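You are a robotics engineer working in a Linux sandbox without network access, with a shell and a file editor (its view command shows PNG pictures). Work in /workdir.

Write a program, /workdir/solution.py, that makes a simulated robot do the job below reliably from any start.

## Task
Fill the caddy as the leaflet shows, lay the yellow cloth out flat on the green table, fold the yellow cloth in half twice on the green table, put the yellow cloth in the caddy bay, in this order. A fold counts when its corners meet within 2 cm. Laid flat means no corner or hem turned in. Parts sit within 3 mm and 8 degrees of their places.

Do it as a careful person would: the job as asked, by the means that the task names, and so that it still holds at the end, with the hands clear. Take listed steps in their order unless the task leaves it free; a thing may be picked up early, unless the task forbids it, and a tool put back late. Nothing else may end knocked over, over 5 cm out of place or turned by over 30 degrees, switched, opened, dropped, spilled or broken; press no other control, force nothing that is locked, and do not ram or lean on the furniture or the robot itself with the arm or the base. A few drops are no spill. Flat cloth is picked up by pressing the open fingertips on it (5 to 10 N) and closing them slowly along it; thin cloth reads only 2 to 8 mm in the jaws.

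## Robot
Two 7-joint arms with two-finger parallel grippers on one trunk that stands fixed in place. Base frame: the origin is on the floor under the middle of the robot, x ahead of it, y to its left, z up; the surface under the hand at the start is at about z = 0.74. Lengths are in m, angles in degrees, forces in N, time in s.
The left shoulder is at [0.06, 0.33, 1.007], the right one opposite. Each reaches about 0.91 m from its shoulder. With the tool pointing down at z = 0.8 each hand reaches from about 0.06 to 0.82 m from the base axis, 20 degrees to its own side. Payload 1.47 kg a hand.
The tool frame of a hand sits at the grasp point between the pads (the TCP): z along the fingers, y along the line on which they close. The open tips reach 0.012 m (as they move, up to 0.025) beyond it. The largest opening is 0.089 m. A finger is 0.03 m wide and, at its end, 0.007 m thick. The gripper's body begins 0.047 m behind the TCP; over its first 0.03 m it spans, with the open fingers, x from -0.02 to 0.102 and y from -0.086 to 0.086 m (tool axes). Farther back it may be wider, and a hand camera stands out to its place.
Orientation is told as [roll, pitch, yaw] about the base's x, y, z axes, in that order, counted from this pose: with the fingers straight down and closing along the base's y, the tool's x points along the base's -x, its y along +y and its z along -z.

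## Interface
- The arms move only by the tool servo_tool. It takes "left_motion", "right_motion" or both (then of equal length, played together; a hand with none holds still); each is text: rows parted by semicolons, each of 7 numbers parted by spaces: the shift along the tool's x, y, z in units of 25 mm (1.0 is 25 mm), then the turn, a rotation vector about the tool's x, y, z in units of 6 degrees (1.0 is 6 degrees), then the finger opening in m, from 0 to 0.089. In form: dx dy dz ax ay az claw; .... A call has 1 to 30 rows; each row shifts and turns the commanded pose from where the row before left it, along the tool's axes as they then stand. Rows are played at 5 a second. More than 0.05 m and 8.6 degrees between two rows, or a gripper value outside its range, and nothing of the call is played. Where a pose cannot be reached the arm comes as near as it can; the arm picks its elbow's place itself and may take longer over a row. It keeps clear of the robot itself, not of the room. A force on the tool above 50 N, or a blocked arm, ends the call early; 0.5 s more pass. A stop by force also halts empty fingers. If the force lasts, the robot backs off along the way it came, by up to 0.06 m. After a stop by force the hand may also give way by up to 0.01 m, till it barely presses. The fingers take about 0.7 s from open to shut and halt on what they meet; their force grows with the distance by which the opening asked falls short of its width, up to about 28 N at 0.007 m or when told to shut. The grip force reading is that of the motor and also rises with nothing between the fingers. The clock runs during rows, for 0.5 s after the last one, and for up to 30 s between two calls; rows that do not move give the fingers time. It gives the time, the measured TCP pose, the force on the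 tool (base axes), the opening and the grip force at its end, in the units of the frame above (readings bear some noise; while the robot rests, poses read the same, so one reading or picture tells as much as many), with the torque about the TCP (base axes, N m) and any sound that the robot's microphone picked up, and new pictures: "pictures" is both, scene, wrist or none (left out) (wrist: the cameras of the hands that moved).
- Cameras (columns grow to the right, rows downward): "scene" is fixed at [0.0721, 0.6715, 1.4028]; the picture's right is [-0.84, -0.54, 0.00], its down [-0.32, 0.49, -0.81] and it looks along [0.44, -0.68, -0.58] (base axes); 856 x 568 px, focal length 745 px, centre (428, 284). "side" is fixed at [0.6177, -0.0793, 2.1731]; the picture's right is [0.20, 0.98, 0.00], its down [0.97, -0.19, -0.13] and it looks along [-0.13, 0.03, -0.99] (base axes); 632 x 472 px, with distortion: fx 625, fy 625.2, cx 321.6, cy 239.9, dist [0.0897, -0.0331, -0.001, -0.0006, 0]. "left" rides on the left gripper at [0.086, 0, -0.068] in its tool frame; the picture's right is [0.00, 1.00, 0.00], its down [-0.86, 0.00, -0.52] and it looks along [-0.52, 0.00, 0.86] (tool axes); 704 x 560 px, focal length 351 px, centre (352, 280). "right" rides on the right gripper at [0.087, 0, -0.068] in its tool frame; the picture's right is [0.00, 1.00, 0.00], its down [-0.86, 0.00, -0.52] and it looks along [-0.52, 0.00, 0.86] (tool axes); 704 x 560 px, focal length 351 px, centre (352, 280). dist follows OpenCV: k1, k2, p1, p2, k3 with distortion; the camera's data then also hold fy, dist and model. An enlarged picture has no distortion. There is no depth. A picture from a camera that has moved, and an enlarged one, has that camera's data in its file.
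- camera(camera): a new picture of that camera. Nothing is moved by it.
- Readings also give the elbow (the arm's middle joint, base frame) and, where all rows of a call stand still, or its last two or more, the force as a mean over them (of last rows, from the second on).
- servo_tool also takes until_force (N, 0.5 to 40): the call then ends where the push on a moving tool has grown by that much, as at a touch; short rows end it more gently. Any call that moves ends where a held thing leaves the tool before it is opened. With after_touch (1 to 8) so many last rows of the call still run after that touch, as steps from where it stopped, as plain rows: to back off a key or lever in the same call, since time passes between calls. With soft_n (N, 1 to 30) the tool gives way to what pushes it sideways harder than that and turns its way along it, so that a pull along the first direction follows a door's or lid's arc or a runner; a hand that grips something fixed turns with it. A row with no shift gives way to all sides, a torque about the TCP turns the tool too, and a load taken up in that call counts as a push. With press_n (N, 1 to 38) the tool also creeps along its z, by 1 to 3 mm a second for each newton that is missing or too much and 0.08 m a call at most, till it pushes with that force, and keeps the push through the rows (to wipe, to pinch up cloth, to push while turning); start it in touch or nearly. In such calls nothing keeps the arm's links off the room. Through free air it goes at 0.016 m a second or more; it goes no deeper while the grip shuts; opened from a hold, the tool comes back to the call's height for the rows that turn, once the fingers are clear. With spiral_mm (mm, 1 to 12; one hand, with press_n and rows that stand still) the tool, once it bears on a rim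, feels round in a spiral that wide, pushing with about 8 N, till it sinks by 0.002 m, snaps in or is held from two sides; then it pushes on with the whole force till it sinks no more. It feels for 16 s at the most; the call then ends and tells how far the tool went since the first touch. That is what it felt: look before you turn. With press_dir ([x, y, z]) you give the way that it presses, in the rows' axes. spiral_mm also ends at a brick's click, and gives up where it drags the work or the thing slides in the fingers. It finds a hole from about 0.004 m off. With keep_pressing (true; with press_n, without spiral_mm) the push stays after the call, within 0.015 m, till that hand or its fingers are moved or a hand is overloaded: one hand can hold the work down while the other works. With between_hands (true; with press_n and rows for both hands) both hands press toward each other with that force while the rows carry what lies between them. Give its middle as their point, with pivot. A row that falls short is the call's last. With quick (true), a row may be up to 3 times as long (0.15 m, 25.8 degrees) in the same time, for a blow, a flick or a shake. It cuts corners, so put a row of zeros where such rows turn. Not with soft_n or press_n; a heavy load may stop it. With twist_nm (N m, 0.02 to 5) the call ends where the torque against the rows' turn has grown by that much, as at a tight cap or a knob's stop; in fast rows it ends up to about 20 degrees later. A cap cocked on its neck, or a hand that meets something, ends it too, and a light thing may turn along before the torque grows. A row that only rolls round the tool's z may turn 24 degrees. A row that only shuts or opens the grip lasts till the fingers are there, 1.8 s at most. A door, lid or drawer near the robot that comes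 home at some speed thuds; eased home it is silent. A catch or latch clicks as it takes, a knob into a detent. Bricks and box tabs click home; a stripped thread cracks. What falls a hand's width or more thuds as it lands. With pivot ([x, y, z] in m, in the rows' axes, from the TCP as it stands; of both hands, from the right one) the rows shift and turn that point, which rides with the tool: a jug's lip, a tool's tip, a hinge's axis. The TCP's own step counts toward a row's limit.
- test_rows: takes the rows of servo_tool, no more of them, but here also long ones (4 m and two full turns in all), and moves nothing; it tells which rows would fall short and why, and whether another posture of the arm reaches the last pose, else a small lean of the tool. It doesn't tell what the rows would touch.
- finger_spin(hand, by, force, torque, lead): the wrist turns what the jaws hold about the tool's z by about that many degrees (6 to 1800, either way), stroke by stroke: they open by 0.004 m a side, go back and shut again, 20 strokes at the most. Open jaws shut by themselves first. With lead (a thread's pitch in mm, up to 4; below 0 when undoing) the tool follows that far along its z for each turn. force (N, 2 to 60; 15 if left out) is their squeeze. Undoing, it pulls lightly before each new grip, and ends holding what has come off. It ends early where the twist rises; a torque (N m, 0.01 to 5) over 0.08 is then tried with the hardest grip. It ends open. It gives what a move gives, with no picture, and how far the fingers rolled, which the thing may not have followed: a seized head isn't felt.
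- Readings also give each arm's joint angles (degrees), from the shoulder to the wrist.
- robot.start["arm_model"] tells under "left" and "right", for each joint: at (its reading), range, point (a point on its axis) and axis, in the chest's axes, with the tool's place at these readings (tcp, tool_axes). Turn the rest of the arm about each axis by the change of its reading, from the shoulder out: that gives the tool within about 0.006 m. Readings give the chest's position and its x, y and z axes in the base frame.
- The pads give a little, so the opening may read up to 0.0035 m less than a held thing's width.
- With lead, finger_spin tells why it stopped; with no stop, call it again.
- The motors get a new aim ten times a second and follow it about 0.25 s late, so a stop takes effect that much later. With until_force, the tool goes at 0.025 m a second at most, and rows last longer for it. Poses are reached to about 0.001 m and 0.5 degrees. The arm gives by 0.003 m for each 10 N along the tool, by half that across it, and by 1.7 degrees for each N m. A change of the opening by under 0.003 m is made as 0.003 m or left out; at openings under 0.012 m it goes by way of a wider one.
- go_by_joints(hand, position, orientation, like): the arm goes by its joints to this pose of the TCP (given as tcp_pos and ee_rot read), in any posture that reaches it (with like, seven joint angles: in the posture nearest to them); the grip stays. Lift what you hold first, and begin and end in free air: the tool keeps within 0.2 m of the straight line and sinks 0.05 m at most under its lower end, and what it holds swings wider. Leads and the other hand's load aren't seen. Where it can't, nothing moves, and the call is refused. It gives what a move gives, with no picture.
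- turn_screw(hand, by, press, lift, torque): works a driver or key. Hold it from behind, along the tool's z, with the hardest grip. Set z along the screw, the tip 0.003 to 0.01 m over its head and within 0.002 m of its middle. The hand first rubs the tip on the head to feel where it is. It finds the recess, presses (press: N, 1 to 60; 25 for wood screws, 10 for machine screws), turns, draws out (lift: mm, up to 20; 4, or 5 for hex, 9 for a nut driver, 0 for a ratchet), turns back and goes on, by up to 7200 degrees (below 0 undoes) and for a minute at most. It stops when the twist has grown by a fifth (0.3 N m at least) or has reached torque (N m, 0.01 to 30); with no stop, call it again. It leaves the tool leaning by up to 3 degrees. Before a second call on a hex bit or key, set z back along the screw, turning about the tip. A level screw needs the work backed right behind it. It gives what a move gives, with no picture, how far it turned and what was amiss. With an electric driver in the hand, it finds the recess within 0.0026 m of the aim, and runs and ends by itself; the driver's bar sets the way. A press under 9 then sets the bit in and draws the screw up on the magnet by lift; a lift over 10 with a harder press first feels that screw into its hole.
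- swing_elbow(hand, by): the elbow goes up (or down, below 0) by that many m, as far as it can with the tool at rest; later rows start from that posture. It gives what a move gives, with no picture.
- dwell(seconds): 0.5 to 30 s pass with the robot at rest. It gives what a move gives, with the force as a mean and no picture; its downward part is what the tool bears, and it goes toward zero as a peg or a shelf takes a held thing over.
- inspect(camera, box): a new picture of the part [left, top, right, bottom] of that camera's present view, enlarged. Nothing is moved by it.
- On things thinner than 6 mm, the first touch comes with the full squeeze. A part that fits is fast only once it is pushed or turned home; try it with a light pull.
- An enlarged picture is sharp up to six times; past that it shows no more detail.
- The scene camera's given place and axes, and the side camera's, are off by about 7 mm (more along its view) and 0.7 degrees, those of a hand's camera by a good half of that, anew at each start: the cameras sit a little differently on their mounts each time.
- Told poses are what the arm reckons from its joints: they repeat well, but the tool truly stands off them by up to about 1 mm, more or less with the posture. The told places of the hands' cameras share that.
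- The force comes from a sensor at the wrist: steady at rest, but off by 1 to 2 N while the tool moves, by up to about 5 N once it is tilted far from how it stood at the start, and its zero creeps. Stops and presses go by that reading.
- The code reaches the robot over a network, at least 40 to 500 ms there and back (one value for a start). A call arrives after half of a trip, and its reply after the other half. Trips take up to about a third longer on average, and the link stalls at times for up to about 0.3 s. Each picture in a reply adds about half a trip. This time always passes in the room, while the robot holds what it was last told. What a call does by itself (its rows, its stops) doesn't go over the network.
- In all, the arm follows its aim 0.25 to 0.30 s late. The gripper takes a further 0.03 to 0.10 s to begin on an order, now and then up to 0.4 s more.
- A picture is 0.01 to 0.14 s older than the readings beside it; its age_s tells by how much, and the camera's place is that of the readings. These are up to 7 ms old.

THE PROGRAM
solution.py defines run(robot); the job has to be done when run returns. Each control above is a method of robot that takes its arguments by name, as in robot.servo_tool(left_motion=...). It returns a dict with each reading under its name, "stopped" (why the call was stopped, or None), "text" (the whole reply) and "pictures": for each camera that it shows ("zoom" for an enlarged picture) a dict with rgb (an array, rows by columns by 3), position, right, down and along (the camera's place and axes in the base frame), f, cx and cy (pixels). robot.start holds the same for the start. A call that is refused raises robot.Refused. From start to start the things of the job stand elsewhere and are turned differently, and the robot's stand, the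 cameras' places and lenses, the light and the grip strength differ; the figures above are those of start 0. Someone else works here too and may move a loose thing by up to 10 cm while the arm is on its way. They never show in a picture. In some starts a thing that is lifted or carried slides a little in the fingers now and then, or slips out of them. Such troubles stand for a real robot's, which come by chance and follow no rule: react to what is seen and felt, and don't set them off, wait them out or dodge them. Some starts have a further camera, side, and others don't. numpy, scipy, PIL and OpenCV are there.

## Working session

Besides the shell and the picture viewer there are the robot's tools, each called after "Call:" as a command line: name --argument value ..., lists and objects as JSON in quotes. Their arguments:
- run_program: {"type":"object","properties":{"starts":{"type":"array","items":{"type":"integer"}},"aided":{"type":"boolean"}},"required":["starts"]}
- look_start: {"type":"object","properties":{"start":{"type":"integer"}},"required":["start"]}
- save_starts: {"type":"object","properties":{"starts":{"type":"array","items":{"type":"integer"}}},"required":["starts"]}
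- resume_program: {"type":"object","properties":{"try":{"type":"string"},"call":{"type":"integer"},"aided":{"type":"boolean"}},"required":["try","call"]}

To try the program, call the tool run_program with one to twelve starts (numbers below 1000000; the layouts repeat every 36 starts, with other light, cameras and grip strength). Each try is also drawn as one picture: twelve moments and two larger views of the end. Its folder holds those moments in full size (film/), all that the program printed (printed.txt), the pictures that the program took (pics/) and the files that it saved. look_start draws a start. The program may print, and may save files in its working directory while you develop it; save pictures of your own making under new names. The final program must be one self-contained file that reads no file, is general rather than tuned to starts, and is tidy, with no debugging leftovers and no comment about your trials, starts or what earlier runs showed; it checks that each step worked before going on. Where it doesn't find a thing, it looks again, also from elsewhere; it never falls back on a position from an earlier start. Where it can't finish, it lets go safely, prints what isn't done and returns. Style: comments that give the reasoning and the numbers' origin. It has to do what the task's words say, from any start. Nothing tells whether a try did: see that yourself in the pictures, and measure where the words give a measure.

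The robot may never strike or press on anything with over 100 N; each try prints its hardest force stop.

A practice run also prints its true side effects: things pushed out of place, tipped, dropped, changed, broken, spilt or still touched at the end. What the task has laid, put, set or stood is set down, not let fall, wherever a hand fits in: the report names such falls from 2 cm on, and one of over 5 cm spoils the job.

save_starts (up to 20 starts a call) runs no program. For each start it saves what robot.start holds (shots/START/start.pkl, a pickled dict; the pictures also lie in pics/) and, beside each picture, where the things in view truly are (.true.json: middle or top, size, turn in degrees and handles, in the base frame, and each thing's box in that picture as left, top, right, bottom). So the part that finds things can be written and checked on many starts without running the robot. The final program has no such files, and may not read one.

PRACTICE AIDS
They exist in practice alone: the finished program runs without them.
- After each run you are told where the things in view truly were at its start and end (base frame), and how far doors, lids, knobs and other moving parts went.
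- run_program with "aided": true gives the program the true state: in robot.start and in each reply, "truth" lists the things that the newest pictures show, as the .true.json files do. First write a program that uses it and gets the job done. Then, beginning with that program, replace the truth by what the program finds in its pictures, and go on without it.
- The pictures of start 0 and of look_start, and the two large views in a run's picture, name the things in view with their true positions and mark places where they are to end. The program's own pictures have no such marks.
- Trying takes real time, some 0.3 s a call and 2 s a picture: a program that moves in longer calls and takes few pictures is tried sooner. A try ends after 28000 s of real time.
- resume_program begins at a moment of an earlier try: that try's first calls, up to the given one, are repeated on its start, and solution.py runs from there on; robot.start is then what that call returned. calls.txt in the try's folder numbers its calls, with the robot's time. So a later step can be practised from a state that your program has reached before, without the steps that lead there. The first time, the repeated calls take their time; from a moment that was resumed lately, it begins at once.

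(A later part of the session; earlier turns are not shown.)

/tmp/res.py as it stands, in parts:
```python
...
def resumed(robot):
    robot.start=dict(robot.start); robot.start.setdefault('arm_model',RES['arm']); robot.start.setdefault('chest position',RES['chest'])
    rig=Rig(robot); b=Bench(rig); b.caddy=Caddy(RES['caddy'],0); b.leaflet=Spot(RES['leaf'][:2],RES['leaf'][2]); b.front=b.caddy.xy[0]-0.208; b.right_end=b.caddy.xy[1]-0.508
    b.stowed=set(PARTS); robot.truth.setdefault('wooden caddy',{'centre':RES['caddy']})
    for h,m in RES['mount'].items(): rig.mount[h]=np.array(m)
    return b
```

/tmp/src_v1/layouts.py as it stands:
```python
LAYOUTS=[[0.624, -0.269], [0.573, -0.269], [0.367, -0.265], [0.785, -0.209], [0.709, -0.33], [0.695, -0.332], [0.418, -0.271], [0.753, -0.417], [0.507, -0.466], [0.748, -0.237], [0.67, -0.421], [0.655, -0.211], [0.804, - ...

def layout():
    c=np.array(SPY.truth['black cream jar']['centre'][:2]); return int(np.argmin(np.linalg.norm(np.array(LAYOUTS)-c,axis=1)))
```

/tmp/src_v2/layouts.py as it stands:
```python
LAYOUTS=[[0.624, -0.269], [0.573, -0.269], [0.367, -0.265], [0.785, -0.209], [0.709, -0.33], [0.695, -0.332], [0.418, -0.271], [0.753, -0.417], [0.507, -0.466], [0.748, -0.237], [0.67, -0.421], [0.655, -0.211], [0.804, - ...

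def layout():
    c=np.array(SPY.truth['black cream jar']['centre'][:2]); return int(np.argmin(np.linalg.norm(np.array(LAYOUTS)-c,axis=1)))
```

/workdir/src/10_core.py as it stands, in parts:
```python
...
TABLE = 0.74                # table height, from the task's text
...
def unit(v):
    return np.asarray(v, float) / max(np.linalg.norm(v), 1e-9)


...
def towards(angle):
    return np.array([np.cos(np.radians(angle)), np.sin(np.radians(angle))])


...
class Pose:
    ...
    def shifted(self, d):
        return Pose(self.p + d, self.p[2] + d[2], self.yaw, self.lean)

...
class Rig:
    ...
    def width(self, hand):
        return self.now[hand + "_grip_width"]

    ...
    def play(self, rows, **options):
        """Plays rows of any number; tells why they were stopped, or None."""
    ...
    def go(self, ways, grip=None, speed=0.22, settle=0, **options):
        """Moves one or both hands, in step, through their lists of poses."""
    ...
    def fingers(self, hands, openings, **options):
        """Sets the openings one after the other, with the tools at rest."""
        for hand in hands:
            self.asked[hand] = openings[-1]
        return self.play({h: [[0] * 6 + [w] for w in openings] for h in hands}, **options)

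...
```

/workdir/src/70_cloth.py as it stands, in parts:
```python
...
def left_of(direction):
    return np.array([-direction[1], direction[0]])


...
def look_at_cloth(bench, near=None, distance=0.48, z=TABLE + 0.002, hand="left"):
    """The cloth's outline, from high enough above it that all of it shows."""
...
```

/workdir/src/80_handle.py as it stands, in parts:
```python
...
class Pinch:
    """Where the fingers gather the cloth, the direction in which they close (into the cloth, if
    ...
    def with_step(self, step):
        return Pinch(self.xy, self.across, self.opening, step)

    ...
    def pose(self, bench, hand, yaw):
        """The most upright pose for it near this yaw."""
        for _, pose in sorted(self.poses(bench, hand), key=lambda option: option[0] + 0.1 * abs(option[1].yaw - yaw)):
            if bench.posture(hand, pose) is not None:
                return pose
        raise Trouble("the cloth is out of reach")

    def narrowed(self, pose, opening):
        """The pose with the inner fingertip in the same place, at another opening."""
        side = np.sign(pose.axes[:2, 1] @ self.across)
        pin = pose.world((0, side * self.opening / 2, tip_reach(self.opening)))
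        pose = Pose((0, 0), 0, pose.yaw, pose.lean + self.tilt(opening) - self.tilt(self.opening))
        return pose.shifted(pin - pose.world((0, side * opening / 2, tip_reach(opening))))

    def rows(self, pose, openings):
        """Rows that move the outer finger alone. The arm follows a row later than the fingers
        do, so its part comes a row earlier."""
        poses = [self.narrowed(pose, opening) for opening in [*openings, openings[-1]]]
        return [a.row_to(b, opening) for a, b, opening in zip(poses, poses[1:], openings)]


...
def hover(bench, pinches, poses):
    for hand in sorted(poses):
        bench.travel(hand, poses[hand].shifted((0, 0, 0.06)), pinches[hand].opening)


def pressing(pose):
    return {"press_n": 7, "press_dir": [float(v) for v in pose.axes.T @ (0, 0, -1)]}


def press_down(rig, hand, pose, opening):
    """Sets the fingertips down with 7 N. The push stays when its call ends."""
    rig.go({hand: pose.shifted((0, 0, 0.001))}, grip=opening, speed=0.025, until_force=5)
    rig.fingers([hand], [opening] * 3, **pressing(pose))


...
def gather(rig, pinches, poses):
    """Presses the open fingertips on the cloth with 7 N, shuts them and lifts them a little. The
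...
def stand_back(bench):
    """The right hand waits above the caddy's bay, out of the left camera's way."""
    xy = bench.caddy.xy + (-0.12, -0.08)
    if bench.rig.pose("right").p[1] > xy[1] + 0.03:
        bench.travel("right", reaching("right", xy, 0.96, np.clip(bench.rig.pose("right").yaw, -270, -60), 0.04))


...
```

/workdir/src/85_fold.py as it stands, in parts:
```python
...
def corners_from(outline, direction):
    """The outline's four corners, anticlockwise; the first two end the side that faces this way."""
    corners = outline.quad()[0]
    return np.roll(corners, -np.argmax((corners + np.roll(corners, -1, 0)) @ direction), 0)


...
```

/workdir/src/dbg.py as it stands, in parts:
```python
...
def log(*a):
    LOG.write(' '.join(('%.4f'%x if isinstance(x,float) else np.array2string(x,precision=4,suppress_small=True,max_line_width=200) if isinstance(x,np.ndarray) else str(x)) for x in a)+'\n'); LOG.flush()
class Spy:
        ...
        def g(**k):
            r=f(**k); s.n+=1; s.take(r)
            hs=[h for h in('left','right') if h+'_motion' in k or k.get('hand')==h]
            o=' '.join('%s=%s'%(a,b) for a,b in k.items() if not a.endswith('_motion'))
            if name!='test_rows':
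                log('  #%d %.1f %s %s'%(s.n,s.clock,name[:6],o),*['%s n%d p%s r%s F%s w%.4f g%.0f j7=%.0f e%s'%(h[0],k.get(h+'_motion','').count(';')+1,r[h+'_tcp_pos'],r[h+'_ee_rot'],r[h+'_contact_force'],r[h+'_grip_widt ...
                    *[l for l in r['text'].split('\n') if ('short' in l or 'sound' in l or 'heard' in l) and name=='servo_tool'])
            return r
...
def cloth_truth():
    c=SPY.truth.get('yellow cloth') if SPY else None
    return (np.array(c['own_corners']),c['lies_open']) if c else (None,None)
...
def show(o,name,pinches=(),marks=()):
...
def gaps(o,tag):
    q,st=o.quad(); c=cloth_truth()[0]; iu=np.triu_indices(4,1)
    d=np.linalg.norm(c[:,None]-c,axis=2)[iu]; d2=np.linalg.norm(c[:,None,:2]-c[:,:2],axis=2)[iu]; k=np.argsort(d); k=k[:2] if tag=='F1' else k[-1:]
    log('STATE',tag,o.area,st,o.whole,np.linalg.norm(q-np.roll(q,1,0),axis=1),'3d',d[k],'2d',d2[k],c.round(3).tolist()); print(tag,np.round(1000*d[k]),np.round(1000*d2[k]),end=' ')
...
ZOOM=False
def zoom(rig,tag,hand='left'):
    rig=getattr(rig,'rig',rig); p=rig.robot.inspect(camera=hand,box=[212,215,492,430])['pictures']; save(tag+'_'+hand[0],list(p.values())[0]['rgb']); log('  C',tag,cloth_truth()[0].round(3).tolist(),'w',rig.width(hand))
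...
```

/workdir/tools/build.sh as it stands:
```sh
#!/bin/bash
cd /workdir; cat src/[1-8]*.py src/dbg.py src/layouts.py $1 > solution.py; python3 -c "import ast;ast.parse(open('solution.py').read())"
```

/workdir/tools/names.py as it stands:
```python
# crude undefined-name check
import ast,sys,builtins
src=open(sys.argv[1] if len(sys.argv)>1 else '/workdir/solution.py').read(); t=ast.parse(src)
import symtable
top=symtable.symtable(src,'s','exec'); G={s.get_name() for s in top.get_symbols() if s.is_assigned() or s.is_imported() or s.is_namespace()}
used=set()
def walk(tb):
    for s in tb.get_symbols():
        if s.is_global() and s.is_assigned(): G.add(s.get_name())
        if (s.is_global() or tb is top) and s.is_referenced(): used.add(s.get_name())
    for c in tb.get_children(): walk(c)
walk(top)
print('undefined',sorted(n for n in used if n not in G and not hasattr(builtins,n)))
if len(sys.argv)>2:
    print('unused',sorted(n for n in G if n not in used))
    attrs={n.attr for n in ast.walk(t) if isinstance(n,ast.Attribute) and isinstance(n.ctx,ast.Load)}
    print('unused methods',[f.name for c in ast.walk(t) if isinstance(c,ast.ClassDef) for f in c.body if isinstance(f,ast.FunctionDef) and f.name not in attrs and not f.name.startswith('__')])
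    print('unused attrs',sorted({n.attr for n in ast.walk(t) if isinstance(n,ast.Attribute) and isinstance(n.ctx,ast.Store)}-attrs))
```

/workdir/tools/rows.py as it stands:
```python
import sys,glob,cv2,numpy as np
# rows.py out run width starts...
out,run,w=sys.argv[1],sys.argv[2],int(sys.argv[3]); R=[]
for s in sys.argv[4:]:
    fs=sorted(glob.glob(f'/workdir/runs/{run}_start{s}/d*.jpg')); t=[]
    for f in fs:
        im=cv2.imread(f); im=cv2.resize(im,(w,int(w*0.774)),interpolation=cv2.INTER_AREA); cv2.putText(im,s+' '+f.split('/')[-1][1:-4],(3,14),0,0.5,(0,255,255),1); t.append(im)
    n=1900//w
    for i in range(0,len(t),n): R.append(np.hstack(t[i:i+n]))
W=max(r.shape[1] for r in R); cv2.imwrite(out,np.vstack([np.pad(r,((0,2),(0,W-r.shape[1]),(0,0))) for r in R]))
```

View /tmp/a.jpg

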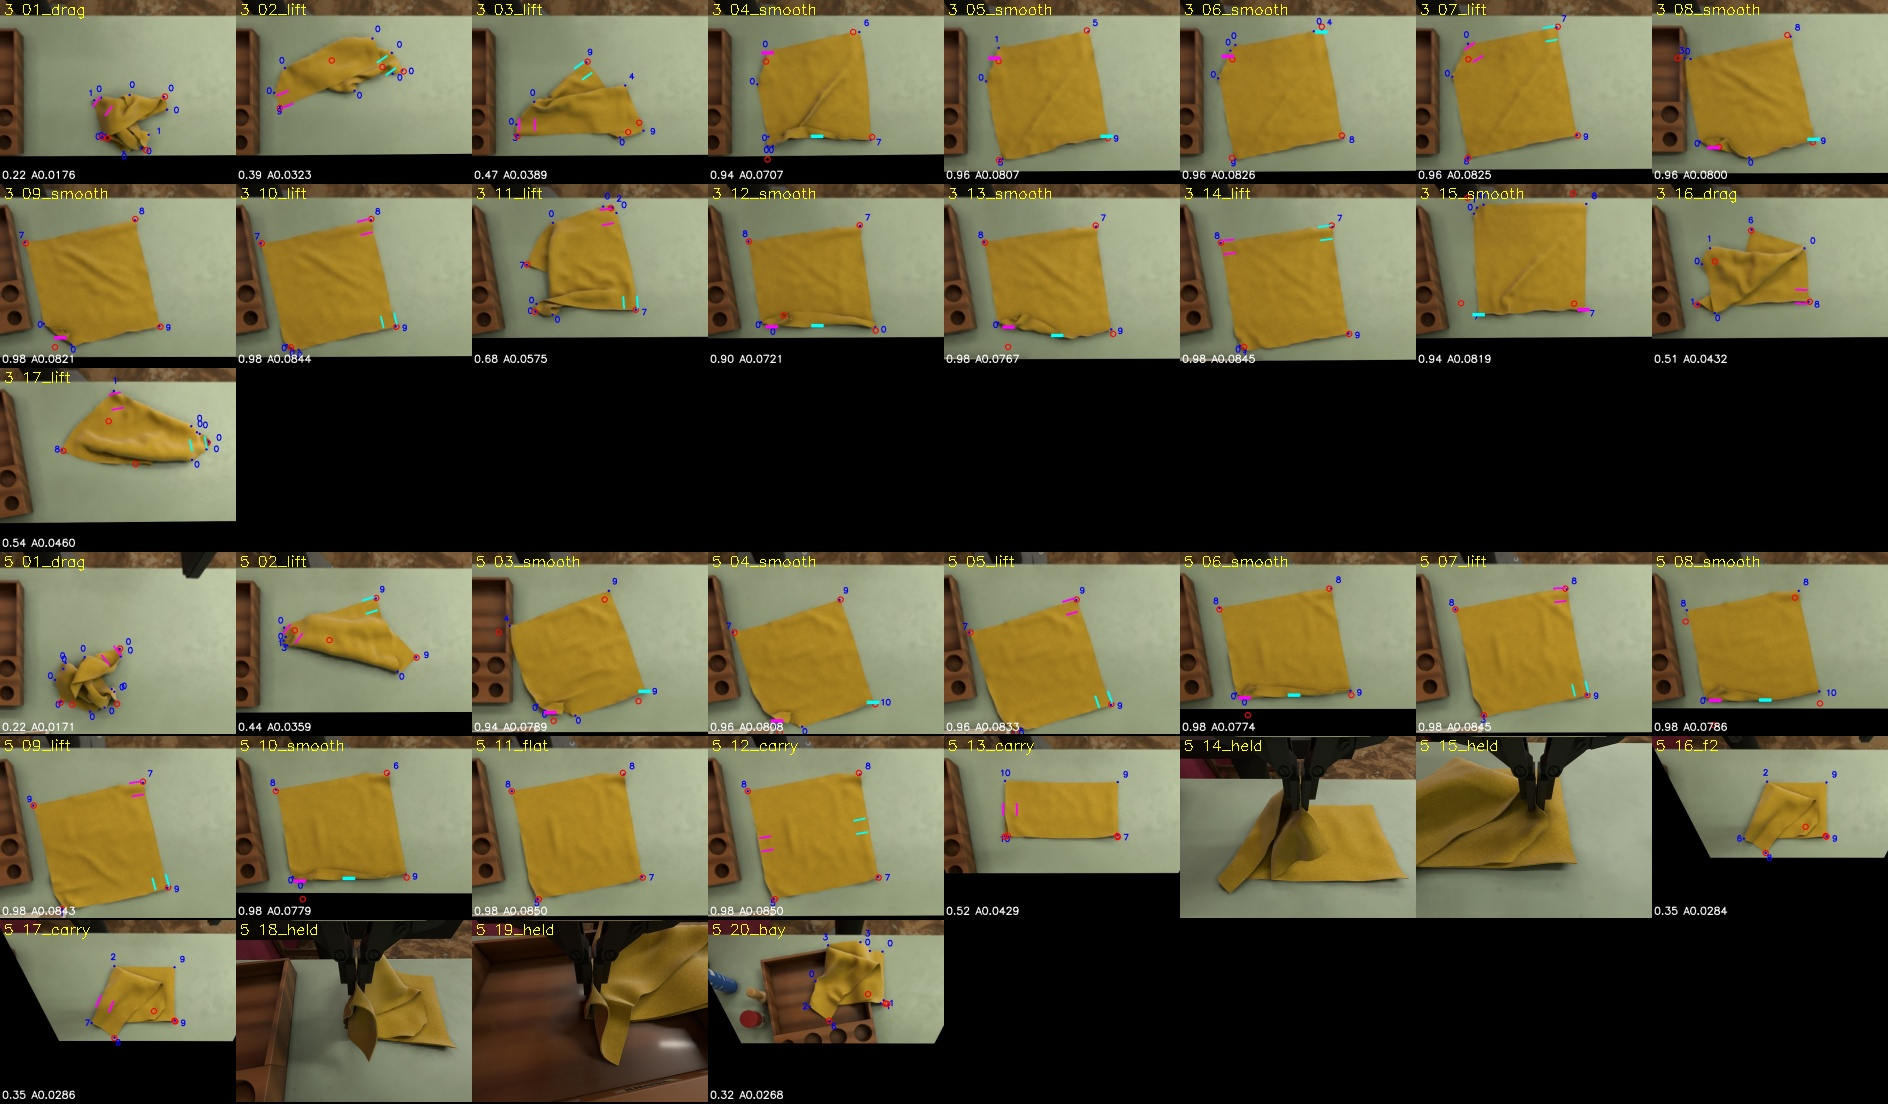

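```bash
cd /workdir; python3 - <<'E'
import re
for s,n in ((3,3),(5,2)):
    L=open(f'runs/030_start{s}/log.txt').read().split('\n'); idx=[i for i,l in enumerate(L) if l.startswith('STATE')]
    print('==',s)
    for l in L[idx[n-1]+1:idx[n]]:
        l=re.sub(r' e\[[^]]*\]| j7=\S+|servo_|STOP stopped.*|press_dir=\[[^]]*\]|like=\[[^]]*\]|position=\[[^]]*\]|orientation=\[[^]]*\]| g\d+','',l); l=re.sub(r'(\d\.\d\d\d)\d',r'\1',l); print(l[:215])
E
```

```text
== 3
   EDGES [('2.93', [0.44, 0.4], [0.61, 0.22], '*'), ('2.34', [0.62, 0.55], [0.44, 0.4], ''), ('2.22', [0.44, 0.4], [0.64, 0.22], ''), ('1.60', [0.64, 0.22], [0.64, 0.49], ''), ('1.41', [0.61, 0.22], [0.64, 0.49], ''
  #56 101.1   l n1 p[0.549, 0.389, 1.133] r[-0.1, 0.0, 180.0] F[-0.2, -0.6, -0.3] w0.035
  #57 104.4 go_by_ hand=left    l n1 p[0.465, 0.391, 0.825] r[2.3, 0.0, -53.8] F[0.0, -0.8, -0.1] w0.035
  #58 105.5   r n1 p[0.410, -0.040, 0.960] r[0.1, 0.1, -90.1] F[0.1, 0.1, 0.0] w0.040
  #59 108.0 go_by_ hand=right    r n1 p[0.602, 0.245, 0.827] r[0.0, -35.8, -1.5] F[0.9, -0.4, -0.2] w0.040
  #60 109.4   l n3 p[0.465, 0.392, 0.784] r[2.3, 0.0, -53.9] F[-0.4, -0.3, -0.2] w0.035 r n3 p[0.602, 0.245, 0.788] r[0.0, -35.8, -1.5] F[0.5, -0.5, -0.3] w0.040
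  #61 111.7  until_force=5 r n4 p[0.602, 0.244, 0.769] r[0.1, -35.9, -1.5] F[0.3, 0.1, 2.6] w0.040
  #62 113.0  press_n=7  r n3 p[0.602, 0.245, 0.769] r[0.1, -36.0, -1.6] F[-0.4, -0.6, 5.9] w0.040
   PRESS right 0.000 0.040 1.848 5.900 at 14.028
  #63 114.5  until_force=5 l n4 p[0.465, 0.392, 0.766] r[2.3, 0.0, -53.9] F[-0.3, -0.5, -0.3] w0.035
  #64 115.8  press_n=7  l n3 p[0.465, 0.392, 0.765] r[2.1, 0.0, -53.9] F[-3.6, -0.7, 8.8] w0.036
   PRESS left 0.001 0.036 0.593 8.800 at 15.138
  #65 118.1  press_n=7  l n7 p[0.474, 0.397, 0.766] r[5.0, -0.1, -53.8] F[-2.7, -2.1, 7.9] w0.011
  #66 123.8   l n1 p[0.475, 0.398, 0.765] r[5.2, -0.1, -53.8] F[-0.2, -1.3, 4.4] w0.002 r n1 p[0.602, 0.246, 0.769] r[0.2, -36.3, -1.6] F[0.6, -0.5, 6.2] w0.002
   SHUT [('right', 0.002, 8.2, 6.2), ('left', 0.002, 11.4, 4.4)]
  #67 126.0   l n4 p[0.474, 0.398, 0.785] r[5.1, -0.1, -53.8] F[-0.3, -0.5, -0.4] w0.002 r n4 p[0.601, 0.244, 0.787] r[-0.2, -36.0, -1.4] F[1.1, -0.6, 0.0] w0.002
   GRIP [('right', 0.002, 7.1, 0.04, 0.0, 36), ('left', 0.002, 11.5, 0.036, 0.001, 2)]
  #68 130.5   l n19 p[0.372, 0.458, 1.097] r[-0.1, -16.8, -90.0] F[0.5, -0.4, -1.1] w0.002 r n19 p[0.369, 0.261, 1.097] r[7.6, 14.0, -88.9] F[0.9, -0.1, -0.1] w0.002
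  #69 134.2  until_force=3 l n30 p[0.372, 0.522, 1.098] r[0.0, -16.7, -89.9] F[-0.1, -1.5, -0.3] w0.002 
   STRETCH 0.182 0.237
  #70 139.6   l n23 p[0.626, 0.507, 0.768] r[-0.1, 0.4, -89.9] F[-0.2, -1.4, -0.5] w0.002 r n23 p[0.616, 0.258, 0.772] r[30.8, 26.9, -82.1] F[0.7, 0.3, 0.5] w0.002
   LAID [0.002, 0.002] [array([-0.1009879,  0.3992445]), array([28.2375562, 28.3339903])] [np.True_, np.True_] 0.230 0.305
  #71 141.0   l n3 p[0.626, 0.507, 0.768] r[0.0, 0.2, -89.9] F[0.1, -0.9, -0.6] w0.013 r n3 p[0.616, 0.257, 0.772] r[30.8, 27.0, -82.1] F[1.2, -0.3, 1.8] w0.013
  #72 142.3   l n3 p[0.641, 0.508, 0.766] r[0.0, 0.2, -89.9] F[-0.3, -0.6, -0.8] w0.039 r n3 p[0.63, 0.259, 0.773] r[30.9, 27.2, -81.9] F[-0.2, 0.0, 3.7] w0.040
  #73 143.6   l n3 p[0.666, 0.507, 0.766] r[0.0, 0.2, -89.9] F[-0.1, -0.9, -0.7] w0.039 r n3 p[0.655, 0.259, 0.773] r[30.9, 27.1, -82.0] F[0.1, 0.0, 3.4] w0.040
  #74 145.1   l n4 p[0.666, 0.507, 0.816] r[0.0, 0.2, -89.9] F[0.1, -0.6, -0.8] w0.054 r n4 p[0.656, 0.258, 0.820] r[31.0, 26.6, -81.9] F[0.6, -0.5, 0.9] w0.054
  #75 146.0   r n1 p[0.655, 0.258, 0.827] r[31.0, 26.6, -81.9] F[0.6, -0.1, -0.1] w0.054
  #76 148.2 go_by_ hand=right    r n1 p[0.410, -0.040, 0.960] r[0.3, 0.2, -89.2] F[-0.1, 0.0, 0.2] w0.054
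  #77 150.8 go_by_ hand=left    l n1 p[0.548, 0.389, 1.133] r[0.0, 0.0, -179.8] F[0.0, -0.9, -0.6] w0.054
  #78 152.2   l n2 p[0.548, 0.389, 1.133] r[0.0, 0.0, -179.8] F[0.1, -0.7, -0.6] w0.088
  #79 152.2 camera camera=left
== 5
   EDGES [('2.22', [0.45, 0.37], [0.53, 0.13], '*'), ('1.94', [0.45, 0.37], [0.55, 0.13], ''), ('1.94', [0.58, 0.13], [0.65, 0.42], ''), ('1.94', [0.45, 0.37], [0.56, 0.12], ''), ('1.57', [0.56, 0.12], [0.65, 0.42],
  #34 59.9   l n1 p[0.598, 0.289, 1.133] r[0.1, 0.0, -179.8] F[0.2, 0.1, 0.2] w0.035
  #35 62.9 go_by_ hand=left    l n1 p[0.469, 0.352, 0.825] r[2.3, 0.0, -73.3] F[0.0, 0.3, 0.3] w0.035
  #36 64.3   r n1 p[0.419, -0.300, 1.060] r[-0.2, 0.0, -85.3] F[0.2, -0.4, -0.2] w0.039
  #37 67.6 go_by_ hand=right    r n1 p[0.546, 0.149, 0.823] r[0.2, 0.0, -36.2] F[-0.2, -0.3, -0.6] w0.039
  #38 69.8   l n3 p[0.470, 0.352, 0.784] r[2.3, 0.0, -73.4] F[-0.1, 0.3, -0.1] w0.035 r n3 p[0.545, 0.149, 0.783] r[0.2, 0.0, -36.2] F[-0.2, 0.2, 0.0] w0.039
  #39 71.7  until_force=5 r n4 p[0.545, 0.149, 0.766] r[0.1, 0.0, -36.2] F[0.8, -0.2, 1.0] w0.039 
  #40 73.2  press_n=7  r n3 p[0.546, 0.150, 0.766] r[0.3, 0.0, -36.2] F[-1.0, -0.7, 7.4] w0.040
   PRESS right 0.000 0.040 3.319 7.400 at 16.700
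  #41 74.8  until_force=5 l n4 p[0.47, 0.351, 0.765] r[2.2, 0.0, -73.4] F[0.3, -0.2, 0.3] w0.035
  #42 76.2  press_n=7  l n3 p[0.470, 0.351, 0.765] r[2.2, 0.0, -73.4] F[-2.9, 0.5, 8.8] w0.036
   PRESS left 0.001 0.036 0.293 8.800 at 23.727
  #43 78.6  press_n=7  l n7 p[0.480, 0.355, 0.765] r[5.1, 0.0, -73.4] F[-2.5, -0.5, 7.9] w0.011
  #44 84.5   l n1 p[0.481, 0.355, 0.765] r[5.3, 0.0, -73.3] F[-0.6, -0.1, 5.7] w0.002 r n1 p[0.546, 0.151, 0.767] r[0.5, -0.1, -36.1] F[-2.0, -1.7, 8.9] w0.005
   SHUT [('right', 0.005, 6.3, 8.9), ('left', 0.002, 7.3, 5.7)]
  #45 86.7   l n4 p[0.480, 0.355, 0.785] r[5.0, 0.0, -73.4] F[0.2, 0.1, 0.0] w0.002 r n4 p[0.545, 0.149, 0.782] r[0.2, 0.0, -36.1] F[-0.1, 0.1, -0.5] w0.002
   GRIP [('right', 0.002, 26.9, 0.04, 0.0, 0), ('left', 0.002, 6.9, 0.036, 0.001, 2)]
  #46 90.7   l n15 p[0.421, 0.371, 1.096] r[0.1, -9.9, -90.0] F[0.3, 0.0, -0.2] w0.002 r n15 p[0.421, 0.169, 1.095] r[2.0, 3.0, -90.0] F[0.1, -0.2, -0.4] w0.002
  #47 92.8  until_force=3 l n30 p[0.421, 0.395, 1.096] r[0.1, -10.0, -90.0] F[0.1, -2.1, -0.4] w0.002 
   STRETCH 0.197 0.213
  #48 98.7   l n24 p[0.686, 0.384, 0.770] r[0.2, -3.1, -90.0] F[0.4, -0.8, 0.3] w0.002 r n24 p[0.678, 0.161, 0.775] r[26.8, 18.6, -85.7] F[-1.2, -0.2, 3.3] w0.002
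   LAID [0.002, 0.002] [array([ 0.2009761, -3.099874 ]), array([25.8802276, 19.1997038])] [np.True_, np.False_] 0.230 0.315
  #49 100.3   l n3 p[0.686, 0.384, 0.769] r[0.2, -2.9, -90.0] F[0.1, 0.1, -0.1] w0.014 r n3 p[0.677, 0.159, 0.773] r[26.4, 18.5, -85.9] F[0.0, -0.7, 0.5] w0.013
  #50 101.7   l n3 p[0.701, 0.384, 0.767] r[0.1, -2.9, -90.0] F[0.5, -0.3, -0.1] w0.040 r n3 p[0.692, 0.160, 0.774] r[26.5, 18.6, -86.0] F[-1.3, -0.6, 3.4] w0.040
  #51 103.2   l n3 p[0.726, 0.384, 0.768] r[0.2, -2.9, -90.0] F[0.0, 0.2, 0.2] w0.040 r n3 p[0.717, 0.160, 0.774] r[26.4, 18.5, -85.9] F[-1.3, -0.6, 3.5] w0.040
  #52 104.8   l n4 p[0.726, 0.384, 0.818] r[0.2, -2.9, -90.0] F[-0.1, -0.1, -0.2] w0.054 r n4 p[0.716, 0.16, 0.820] r[26.4, 18.5, -85.9] F[-0.1, -0.5, -0.6] w0.055
  #53 105.8   r n1 p[0.716, 0.159, 0.827] r[26.4, 18.5, -85.9] F[-0.1, -0.4, -0.6] w0.055
  #54 108.2 go_by_ hand=right    r n1 p[0.460, -0.140, 0.960] r[0.1, 0.2, -90.4] F[-0.2, -0.8, -0.3] w0.055
  #55 110.7 go_by_ hand=left    l n1 p[0.599, 0.289, 1.133] r[0.1, -0.1, 179.8] F[-0.2, 0.2, -0.1] w0.054
  #56 112.3   l n2 p[0.599, 0.289, 1.133] r[0.1, -0.2, 179.9] F[-0.1, 0.3, -0.1] w0.088
  #57 112.3 camera camera=left
  #58 114.1 go_by_ hand=left    l n1 p[0.617, 0.235, 1.175] r[0.9, 4.6, -179.9] F[-0.1, -0.4, 0.0] w0.088
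  #59 114.1 camera camera=left
```

```bash
cd /workdir; cat > exp5.py <<'E'

ROUNDS=12; SKIM=0.0002
def undo(rig,pinch,pose):
    last=pinch.narrowed(pose,0.012)
    rig.go({'left':last.shifted((0,0,0.003))},speed=0.05)
    rig.fingers(['left'],[0.014]*3)
    st=pinch.with_step(-0.0004); st.opening=pinch.opening+0.02; st.xy=pinch.xy-0.01*pinch.across
    p=st.pose(BENCH,'left',pose.yaw); first=st.narrowed(p,0.014)
    rig.go({'left':first.shifted((0,0,0.006))},grip=0.014); press_down(rig,'left',first.shifted((0,0,0.002)),0.014)
    rig.play({'left':st.rows(p,np.linspace(0.014,st.opening,10))},**pressing(first))
    rig.go({'left':rig.pose('left').shifted((0,0,0.04))},grip=st.opening)
def run(robot):
    global SPY,ZOOM,BENCH
    SPY=robot=Spy(robot); BENCH=bench=resumed(robot); rig=bench.rig
    stand_back(bench)
    V=[(0.036,0.0036),(0.05,0.0036),(0.05,0.0046),(0.036,0.0046),(0.062,0.004)]
    for rnd in range(3):
        o=look_at_cloth(bench,np.array([bench.front+0.16,bench.caddy.xy[1]+0.33]),0.4,TABLE+0.004); gaps(o,'F1'); show(o,'s')
        q=corners_from(o,towards(-90)); tc=cloth_truth()[0][:,:2].mean(0)
        sides=[(q[i],q[(i+1)%4]) for i in range(4)]; op=min((1,3),key=lambda i:np.linalg.norm((sides[i][0]+sides[i][1])/2-tc))
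        for k,(i,t) in enumerate([(0,.5),(op,.3),(2,.5),(op,.7),(op,.5)]):
            a,b=sides[i]; inward=left_of(unit(b-a)); opening,step=V[(k+2*rnd)%5]
            pinch=Pinch(a+t*(b-a)+(opening/2-0.005)*inward,inward,opening,step); pose=pinch.pose(bench,'left',180)
            hover(bench,{'left':pinch},{'left':pose}); gather(rig,{'left':pinch},{'left':pose})
            rig.go({'left':rig.pose('left').shifted((0,0,0.01))},settle=2)
            zoom(rig,'up%d_%d'%(opening*1000,step*1e4)); print('(%d %d %d: %.1f)'%(i,opening*1000,step*1e4,rig.width('left')*1000),end=' ')
            undo(rig,pinch,pose)
    o=look_at_cloth(bench,np.array([bench.front+0.16,bench.caddy.xy[1]+0.33]),0.4,TABLE+0.004); gaps(o,'F1'); show(o,'s')
E
tools/build.sh "/tmp/res.py exp5.py"; python3 tools/names.py
```

```text
undefined []
```

Call:
resume_program --try "020_start17" --call 146 --aided true

```text
start 17: the program crashed; ended at 325 s after 14 calls; force stops 0; side effects: shine cloth is still touched; picture: runs/031_start17/film.png
truly, at the start (base frame, m): black cream jar middle [0.503, -0.243, 0.765], turned -11.0 degrees; brown cream jar middle [0.422, -0.291, 0.765], turned -36.0 degrees; red cream jar middle [0.591, -0.249, 0.765], turned 25.0 degrees; round dauber middle [0.486, -0.324, 0.775], turned 177.0 degrees; small cleaner bottle middle [0.637, -0.339, 0.796], turned -95.0 degrees; proofing spray can middle [0.567, -0.323, 0.801], turned 97.0 degrees; suede rubber pack middle [0.602, -0.395, 0.77], turned 178.0 degrees; lace pack middle [0.335, -0.319, 0.776], turned 158.0 degrees; yellow cloth middle [0.557, 0.289, 0.76], its own corners [[0.64, 0.321, 0.749], [0.589, 0.251, 0.741], [0.604, 0.214, 0.764], [0.499, 0.407, 0.742]], 21%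 lying open; green table top [0.62, 0.08, 0.74], turned -90.0 degrees; caddy bay top [0.422, -0.06, 0.746], turned -90.0 degrees; wooden caddy middle [0.48, -0.06, 0.758], turned -90.0 degrees
truly, at the end (base frame, m): black cream jar middle [0.503, -0.243, 0.765], turned -11.0 degrees; brown cream jar middle [0.422, -0.291, 0.765], turned -36.0 degrees; red cream jar middle [0.591, -0.249, 0.765], turned 25.0 degrees; round dauber middle [0.486, -0.324, 0.775], turned 177.0 degrees; small cleaner bottle middle [0.637, -0.339, 0.796], turned -95.0 degrees; proofing spray can middle [0.567, -0.323, 0.801], turned 97.0 degrees; suede rubber pack middle [0.602, -0.395, 0.77], turned 178.0 degrees; lace pack middle [0.335, -0.319, 0.776], turned 158.0 degrees; yellow cloth middle [0.433, 0.247, 0.743], its own corners [[0.507, 0.103, 0.743], [0.486, 0.396, 0.741], [0.482, 0.399, 0.759], [0.516, 0.115, 0.742]], 50% lying open; green table top [0.62, 0.08, 0.74], turned -90.0 degrees; caddy bay top [0.422, -0.06, 0.746], turned -90.0 degrees; wooden caddy middle [0.48, -0.06, 0.758], turned -90.0 degrees
F1 [11. 19.] [11.  5.] (0 36 36: 1.9) Traceback (most recent call last):
  File "<frozen runpy>", line 203, in _run_module_as_main
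  File "<frozen runpy>", line 88, in _run_code
  File "solution.py", line 2045, in run
    undo(rig,pinch,pose)
    ~~~~^^^^^^^^^^^^^^^^
  File "solution.py", line 2026, in undo
    p=st.pose(BENCH,'left',pose.yaw); first=st.narrowed(p,0.014)
  File "solution.py", line 1410, in pose
    raise Trouble("the cloth is out of reach")
<run_path>.Trouble: the cloth is out of reach
```

```bash
cd /workdir; sed -i "s/stand_back(bench)$/stand_back(bench); bench.caddy.xy[1]-=0.015; bench.stowed=set()/; s/st.opening=pinch.opening+0.02; st.xy=pinch.xy-0.01\*pinch.across/st.opening=pinch.opening+0.006; st.xy=pinch.xy-0.003*pinch.across/; s/\[(0,.5),(op,.3),(2,.5),(op,.7),(op,.5)\]/[(op,.2),(op,.4),(2,.5),(op,.8),(op,.6)]/" exp5.py; tools/build.sh "/tmp/res.py exp5.py"; python3 tools/names.py
```

```text
undefined []
```

Call:
resume_program --try "020_start17" --call 146 --aided true

```text
start 17: the program ran to its end; ended at 834 s after 284 calls; force stops 0; side effects: none; picture: runs/032_start17/film.png
truly, at the start (base frame, m): black cream jar middle [0.503, -0.243, 0.765], turned -11.0 degrees; brown cream jar middle [0.422, -0.291, 0.765], turned -36.0 degrees; red cream jar middle [0.591, -0.249, 0.765], turned 25.0 degrees; round dauber middle [0.486, -0.324, 0.775], turned 177.0 degrees; small cleaner bottle middle [0.637, -0.339, 0.796], turned -95.0 degrees; proofing spray can middle [0.567, -0.323, 0.801], turned 97.0 degrees; suede rubber pack middle [0.602, -0.395, 0.77], turned 178.0 degrees; lace pack middle [0.335, -0.319, 0.776], turned 158.0 degrees; yellow cloth middle [0.557, 0.289, 0.76], its own corners [[0.64, 0.321, 0.749], [0.589, 0.251, 0.741], [0.604, 0.214, 0.764], [0.499, 0.407, 0.742]], 21% lying open; green table top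 [0.62, 0.08, 0.74], turned -90.0 degrees; caddy bay top [0.422, -0.06, 0.746], turned -90.0 degrees; wooden caddy middle [0.48, -0.06, 0.758], turned -90.0 degrees
truly, at the end (base frame, m): black cream jar middle [0.503, -0.243, 0.765], turned -11.0 degrees; brown cream jar middle [0.422, -0.291, 0.765], turned -36.0 degrees; red cream jar middle [0.591, -0.249, 0.765], turned 25.0 degrees; round dauber middle [0.486, -0.324, 0.775], turned 177.0 degrees; small cleaner bottle middle [0.637, -0.339, 0.796], turned -95.0 degrees; proofing spray can middle [0.567, -0.323, 0.801], turned 97.0 degrees; suede rubber pack middle [0.602, -0.395, 0.77], turned 178.0 degrees; lace pack middle [0.335, -0.319, 0.776], turned 158.0 degrees; yellow cloth middle [0.428, 0.245, 0.746], its own corners [[0.489, 0.125, 0.741], [0.473, 0.369, 0.741], [0.494, 0.378, 0.741], [0.51, 0.127, 0.741]], 45% lying open; green table top [0.62, 0.08, 0.74], turned -90.0 degrees; caddy bay top [0.422, -0.06, 0.746], turned -90.0 degrees; wooden caddy middle [0.48, -0.06, 0.758], turned -90.0 degrees
F1 [11. 19.] [11.  5.] (1 36 36: 3.2) (1 50 36: 2.6) (2 50 46: 9.0) (1 36 46: 1.9) (1 62 40: 4.8) F1 [ 4. 11.] [ 3. 11.] (1 50 46: 3.8) (1 36 46: 3.8) (2 62 40: 3.8) (1 36 36: 2.9) (1 50 36: 3.2) F1 [7. 7.] [6. 4.] (1 62 40: 4.8) (1 36 36: 2.9) (2 50 36: 11.5) (1 50 46: 2.6) (1 36 46: 1.9) F1 [21. 23.] [21. 23.]
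```

```bash
cd /workdir; python3 tools/rows.py /tmp/a.jpg 032 310 17; grep -E "PRESS|SHUT" runs/032_start17/log.txt | paste - - | grep -v -- "-0.0004" | cut -c1-150
```

```text
   PRESS left 0.0036 0.0360 -0.2445 6.1000 at 19.5778	   SHUT [('left', 0.0038, 7.5, 9.1)]
   PRESS left 0.0036 0.0500 0.1900 5.2000 at 38.4652	   SHUT [('left', 0.0038, 3.3, 8.2)]
   PRESS left 0.0046 0.0500 0.3575 8.6000 at 32.6274	   SHUT [('left', 0.009, 27.5, 3.4)]
   PRESS left 0.0046 0.0360 2.2293 4.8000 at 27.1572	   SHUT [('left', 0.0019, 27.9, 13.6)]
   PRESS left 0.0040 0.0620 1.2127 4.5000 at 44.6661	   SHUT [('left', 0.0048, 7.9, 6.6)]
   PRESS left 0.0046 0.0500 0.9575 4.7000 at 42.5431	   SHUT [('left', 0.0064, 14.0, 10.9)]
   PRESS left 0.0046 0.0360 0.2293 5.7000 at 31.2886	   SHUT [('left', 0.0038, 8.9, 7.9)]
   PRESS left 0.0040 0.0620 0.1127 7.0000 at 31.8344	   SHUT [('left', 0.0038, 27.4, 3.4)]
   PRESS left 0.0036 0.0360 2.6555 4.8000 at 33.0269	   SHUT [('left', 0.0029, 4.1, 5.3)]
   PRESS left 0.0036 0.0500 1.7900 5.4000 at 35.6133	   SHUT [('left', 0.0067, 8.8, 8.5)]
   PRESS left 0.0040 0.0620 0.9127 4.5000 at 52.4407	   SHUT [('left', 0.0048, 7.0, 8.1)]
   PRESS left 0.0036 0.0360 0.3555 7.5000 at 11.8988	   SHUT [('left', 0.0032, 8.1, 6.7)]
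   PRESS left 0.0036 0.0500 0.4900 7.2000 at 33.7878	   SHUT [('left', 0.0115, 23.2, 5.3)]
   PRESS left 0.0046 0.0500 1.6575 5.0000 at 50.3889	   SHUT [('left', 0.008, 12.5, 11.1)]
   PRESS left 0.0046 0.0360 -0.1707 5.9000 at 30.7579	   SHUT [('left', 0.0019, 27.5, 9.3)]
```

View /tmp/a.jpg

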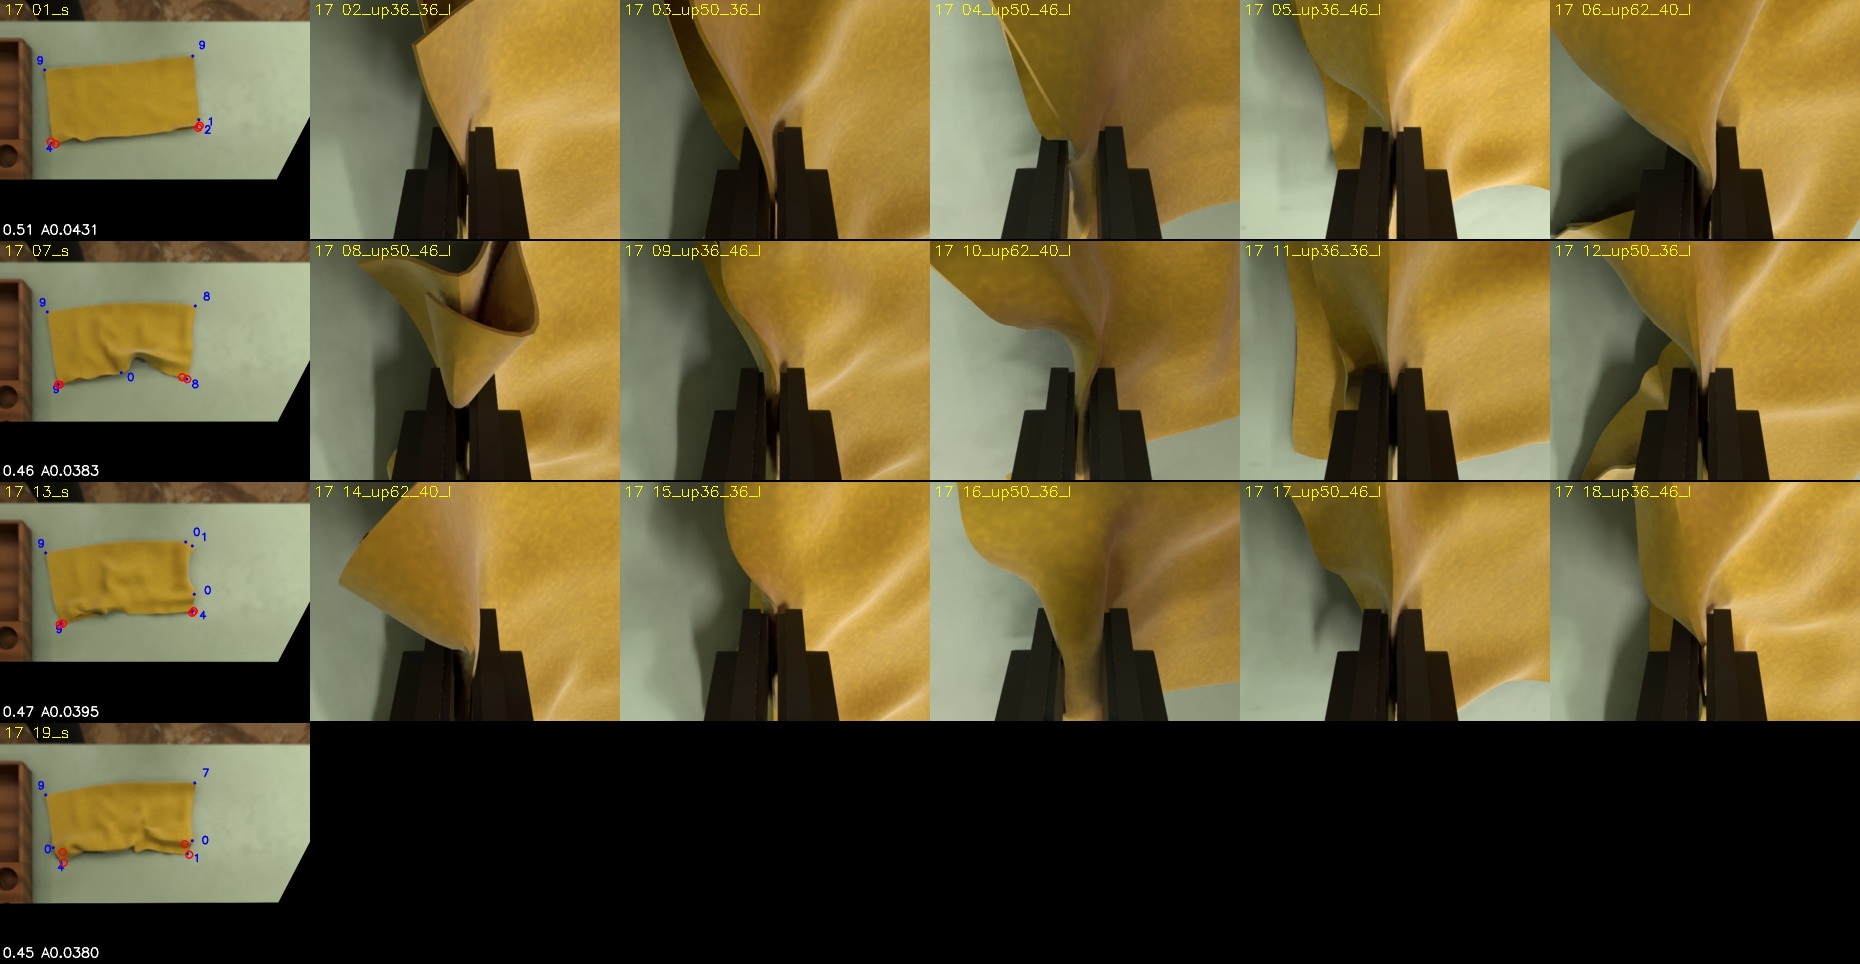

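```bash
cd /workdir; python3 - <<'E'
import re,glob,numpy as np
for run in ('030','028'):
  for f in sorted(glob.glob(f'runs/{run}_start*/log.txt')):
    L=open(f).read().split('\n'); i=[k for k,l in enumerate(L) if l.startswith('STATE F1')]
    if not i: continue
    L=L[i[0]:]; g=[k for k,l in enumerate(L) if 'GRIP' in l and 'REGRIP' not in l]
    for k in g[:2]:
        blk=L[k-9:k+1]; j=[n for n,l in enumerate(blk) if 'PRESS' in l]
        if not j: print(f,'nopress',L[k][:60]); continue
        p=blk[j[-1]].split(); F=[np.array(eval(re.search(r'F(\[[^]]*\])',l).group(1))) for l in blk if re.search(r'F\[',l)]
        R=[eval(re.search(r' r(\[[^]]*\])',l).group(1)) for l in blk if re.search(r'F\[',l)]; P=[eval(re.search(r' p(\[[^]]*\])',l).group(1)) for l in blk if re.search(r'F\[',l)]
        Fp=F[-4]-F[-1]; at=float(p[-1])
        print(f[5:16],p[2],'dz',p[4],'at %.0f -> %.0f'%(at,at+23*Fp[1]/F[-4][2]),'F',F[-4],F[-3],F[-2],'r',R[-4][:2],R[-3][:2],'w',re.findall(r'0\.\d+',blk[-3])[0],re.findall(r'0\.\d+',blk[-1])[0])
E
```

```text
030_start0/ 0.0027 dz 0.5662 at 10 -> 8 F [-1.8 -0.2  6.1] [-1.3 -2.9  8. ] [-0.2 -1.7  6.2] r [-3.5, 0.1] [-7.8, 0.4] w 0.0067 0.0067
030_start0/ 0.0039 dz 0.5194 at 9 -> 9 F [-3.6 -0.1  8.9] [0.  0.8 7.4] [-0.3 -1.9  5.5] r [-5.1, 0.1] [-11.6, 0.1] w 0.0112 0.0107
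030_start1/ 0.0021 dz 0.6561 at 8 -> 6 F [-0.9 -0.2  6.2] [ 0.7 -2.3  5. ] [-0.9 -0.5  6.4] r [-2.8, 0.1] [-6.1, 0.0] w 0.0059 0.0059
030_start1/ 0.0040 dz 0.3580 at 19 -> 18 F [-2.6 -0.4  7.8] [ 0.  -3.1  6.8] [-0.2 -2.4  6.5] r [-5.3, 0.1] [-12.1, 0.0] w 0.0109 0.0109
030_start14 0.0029 dz -0.0667 at 13 -> 12 F [-3.4 -0.4  7.9] [-2.1 -3.6  7.5] [-0.8 -1.6  7. ] r [-3.5, 0.0] [-8.4, -0.1] w 0.0071 0.0071
030_start14 0.0044 dz 0.3124 at 20 -> 19 F [-4.1 -0.6  8.3] [-1.3 -4.4  7.1] [-0.4 -0.9 10. ] r [-5.8, 0.0] [-13.1, 0.1] w 0.0064 0.0028
030_start19 0.0030 dz -0.2230 at 22 -> 21 F [-3.6 -0.4  8.1] [-0.5 -4.2  7.8] [-0.5 -1.9  9.2] r [-3.8, 0.1] [-8.5, 0.3] w 0.0063 0.0021
030_start19 0.0037 dz -0.2102 at 28 -> 29 F [-4.5  0.9  9.1] [-1.8 -2.3  7.4] [-1.4 -2.5  6.2] r [-4.6, 0.0] [-11.1, 0.1] w 0.0067 0.0023
030_start22 0.0030 dz 0.2893 at 12 -> 12 F [-1.7 -0.6  5.6] [-0.8 -3.2  7.5] [-0.1 -1.8  9.4] r [-3.7, 0.1] [-8.3, 0.2] w 0.0059 0.0028
030_start22 0.0033 dz 0.2149 at 1 -> -7 F [-3.3 -3.   7.4] [ 0.3 -3.8  6.7] [-0.2 -3.4  6.8] r [-4.3, 0.3] [-9.7, 0.3] w 0.0112 0.0112
030_start25 0.0031 dz 0.2494 at 18 -> 17 F [-3.4 -0.3  7.2] [-1.8 -3.   6.9] [-1.  -1.8  7.3] r [-3.9, -0.2] [-8.9, 0.0] w 0.003 0.0019
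030_start25 0.0036 dz 0.1392 at 25 -> 27 F [-4.5  0.7  7.9] [-2.8 -2.5  8. ] [-1.   0.2  6.1] r [-4.5, 0.0] [-10.4, 0.2] w 0.0034 0.0023
030_start30 0.0028 dz -0.0352 at 19 -> 19 F [-2.7 -0.5  7.6] [-1.1 -3.6  8.5] [-0.1  1.   9.7] r [-3.9, -0.2] [-8.5, 0.0] w 0.002 0.002
030_start30 0.0025 dz 0.3498 at 12 -> 15 F [-3.1  1.1  8.2] [-1.7 -1.7  7.9] [-0.1  0.4  6.4] r [-3.3, -0.1] [-7.8, 0.2] w 0.0031 0.0025
030_start31 0.0033 dz -0.2080 at 12 -> 9 F [-4.  -0.8  6.5] [-1.3 -3.2  6.6] [-0.1  0.5  7.2] r [-4.1, 0.1] [-9.5, 0.2] w 0.0028 0.0028
030_start31 0.0036 dz 0.0367 at 9 -> 9 F [-5.3 -0.6  8.9] [-2.  -3.9  5.9] [-0.3 -0.7  4.7] r [-4.7, 0.0] [-10.9, 0.1] w 0.0025 0.0025
030_start32 0.0027 dz 0.2139 at 15 -> 13 F [-3.4 -0.6  7.6] [-1.9 -4.3  7.7] [-2.2 -2.7  6.9] r [-3.5, -0.1] [-7.9, 0.1] w 0.0071 0.0071
030_start32 0.0044 dz -0.2788 at 20 -> 18 F [-4.8 -0.6  8.2] [-1.4 -4.6  7.2] [-0.6 -3.6  6.9] r [-6.0, -0.1] [-13.2, 0.2] w 0.0111 0.0111
030_start5/ 0.0032 dz -0.3053 at 30 -> 29 F [-2.5  0.   7.3] [-1.  -3.3  7.2] [1.2 0.9 7. ] r [-4.0, 0.2] [-8.9, 0.1] w 0.002 0.002
030_start5/ 0.0032 dz -0.1513 at 23 -> 24 F [-4.   0.9  8.5] [-1.7 -2.8  6.9] [-0.8  1.5  7. ] r [-3.8, 0.0] [-9.2, 0.1] w 0.004 0.0024
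030_start8/ 0.0030 dz -0.0378 at 28 -> 27 F [-2.2 -0.4  6.4] [-1.2 -3.3  7.2] [-0.7 -1.7  5.8] r [-4.0, 0.1] [-8.9, 0.3] w 0.0077 0.002
030_start8/ 0.0045 dz 0.0991 at 26 -> 26 F [-3.7  0.6  7.9] [-3.9 -1.8  7.5] [-0.6  1.   4. ] r [-5.8, 0.1] [-13.1, 0.0] w 0.0027 0.0024
runs/028_start0/log.txt nopress    GRIP [('left', 0.0073, 14.9, 0.036, 2, 4)]
runs/028_start0/log.txt nopress    GRIP [('left', 0.012, 28.1, 0.036, 4, 8)]
runs/028_start19/log.txt nopress    GRIP [('left', 0.0023, 28.1, 0.044, 2, 3)]
runs/028_start19/log.txt nopress    GRIP [('left', 0.0032, 27.9, 0.044, 4, 6)]
runs/028_start22/log.txt nopress    GRIP [('left', 0.0039, 24.6, 0.044, 2, 3)]
runs/028_start22/log.txt nopress    GRIP [('right', 0.0031, 24.6, 0.044, 4, 6)]
runs/028_start25/log.txt nopress    GRIP [('left', 0.003, 4.0, 0.044, 2, 3)]
runs/028_start25/log.txt nopress    GRIP [('left', 0.0023, 3.4, 0.044, 4, 6)]
runs/028_start30/log.txt nopress    GRIP [('left', 0.0064, 21.2, 0.036, 2, 4)]
runs/028_start30/log.txt nopress    GRIP [('left', 0.0053, 19.3, 0.036, 4, 8)]
runs/028_start32/log.txt nopress    GRIP [('left', 0.0063, 21.8, 0.044, 2, 3)]
runs/028_start32/log.txt nopress    GRIP [('left', 0.0101, 24.6, 0.044, 4, 6)]
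runs/028_start5/log.txt nopress    GRIP [('left', 0.0027, 7.8, 0.044, 2, 3)]
runs/028_start5/log.txt nopress    GRIP [('left', 0.0024, 26.8, 0.044, 4, 6)]
```

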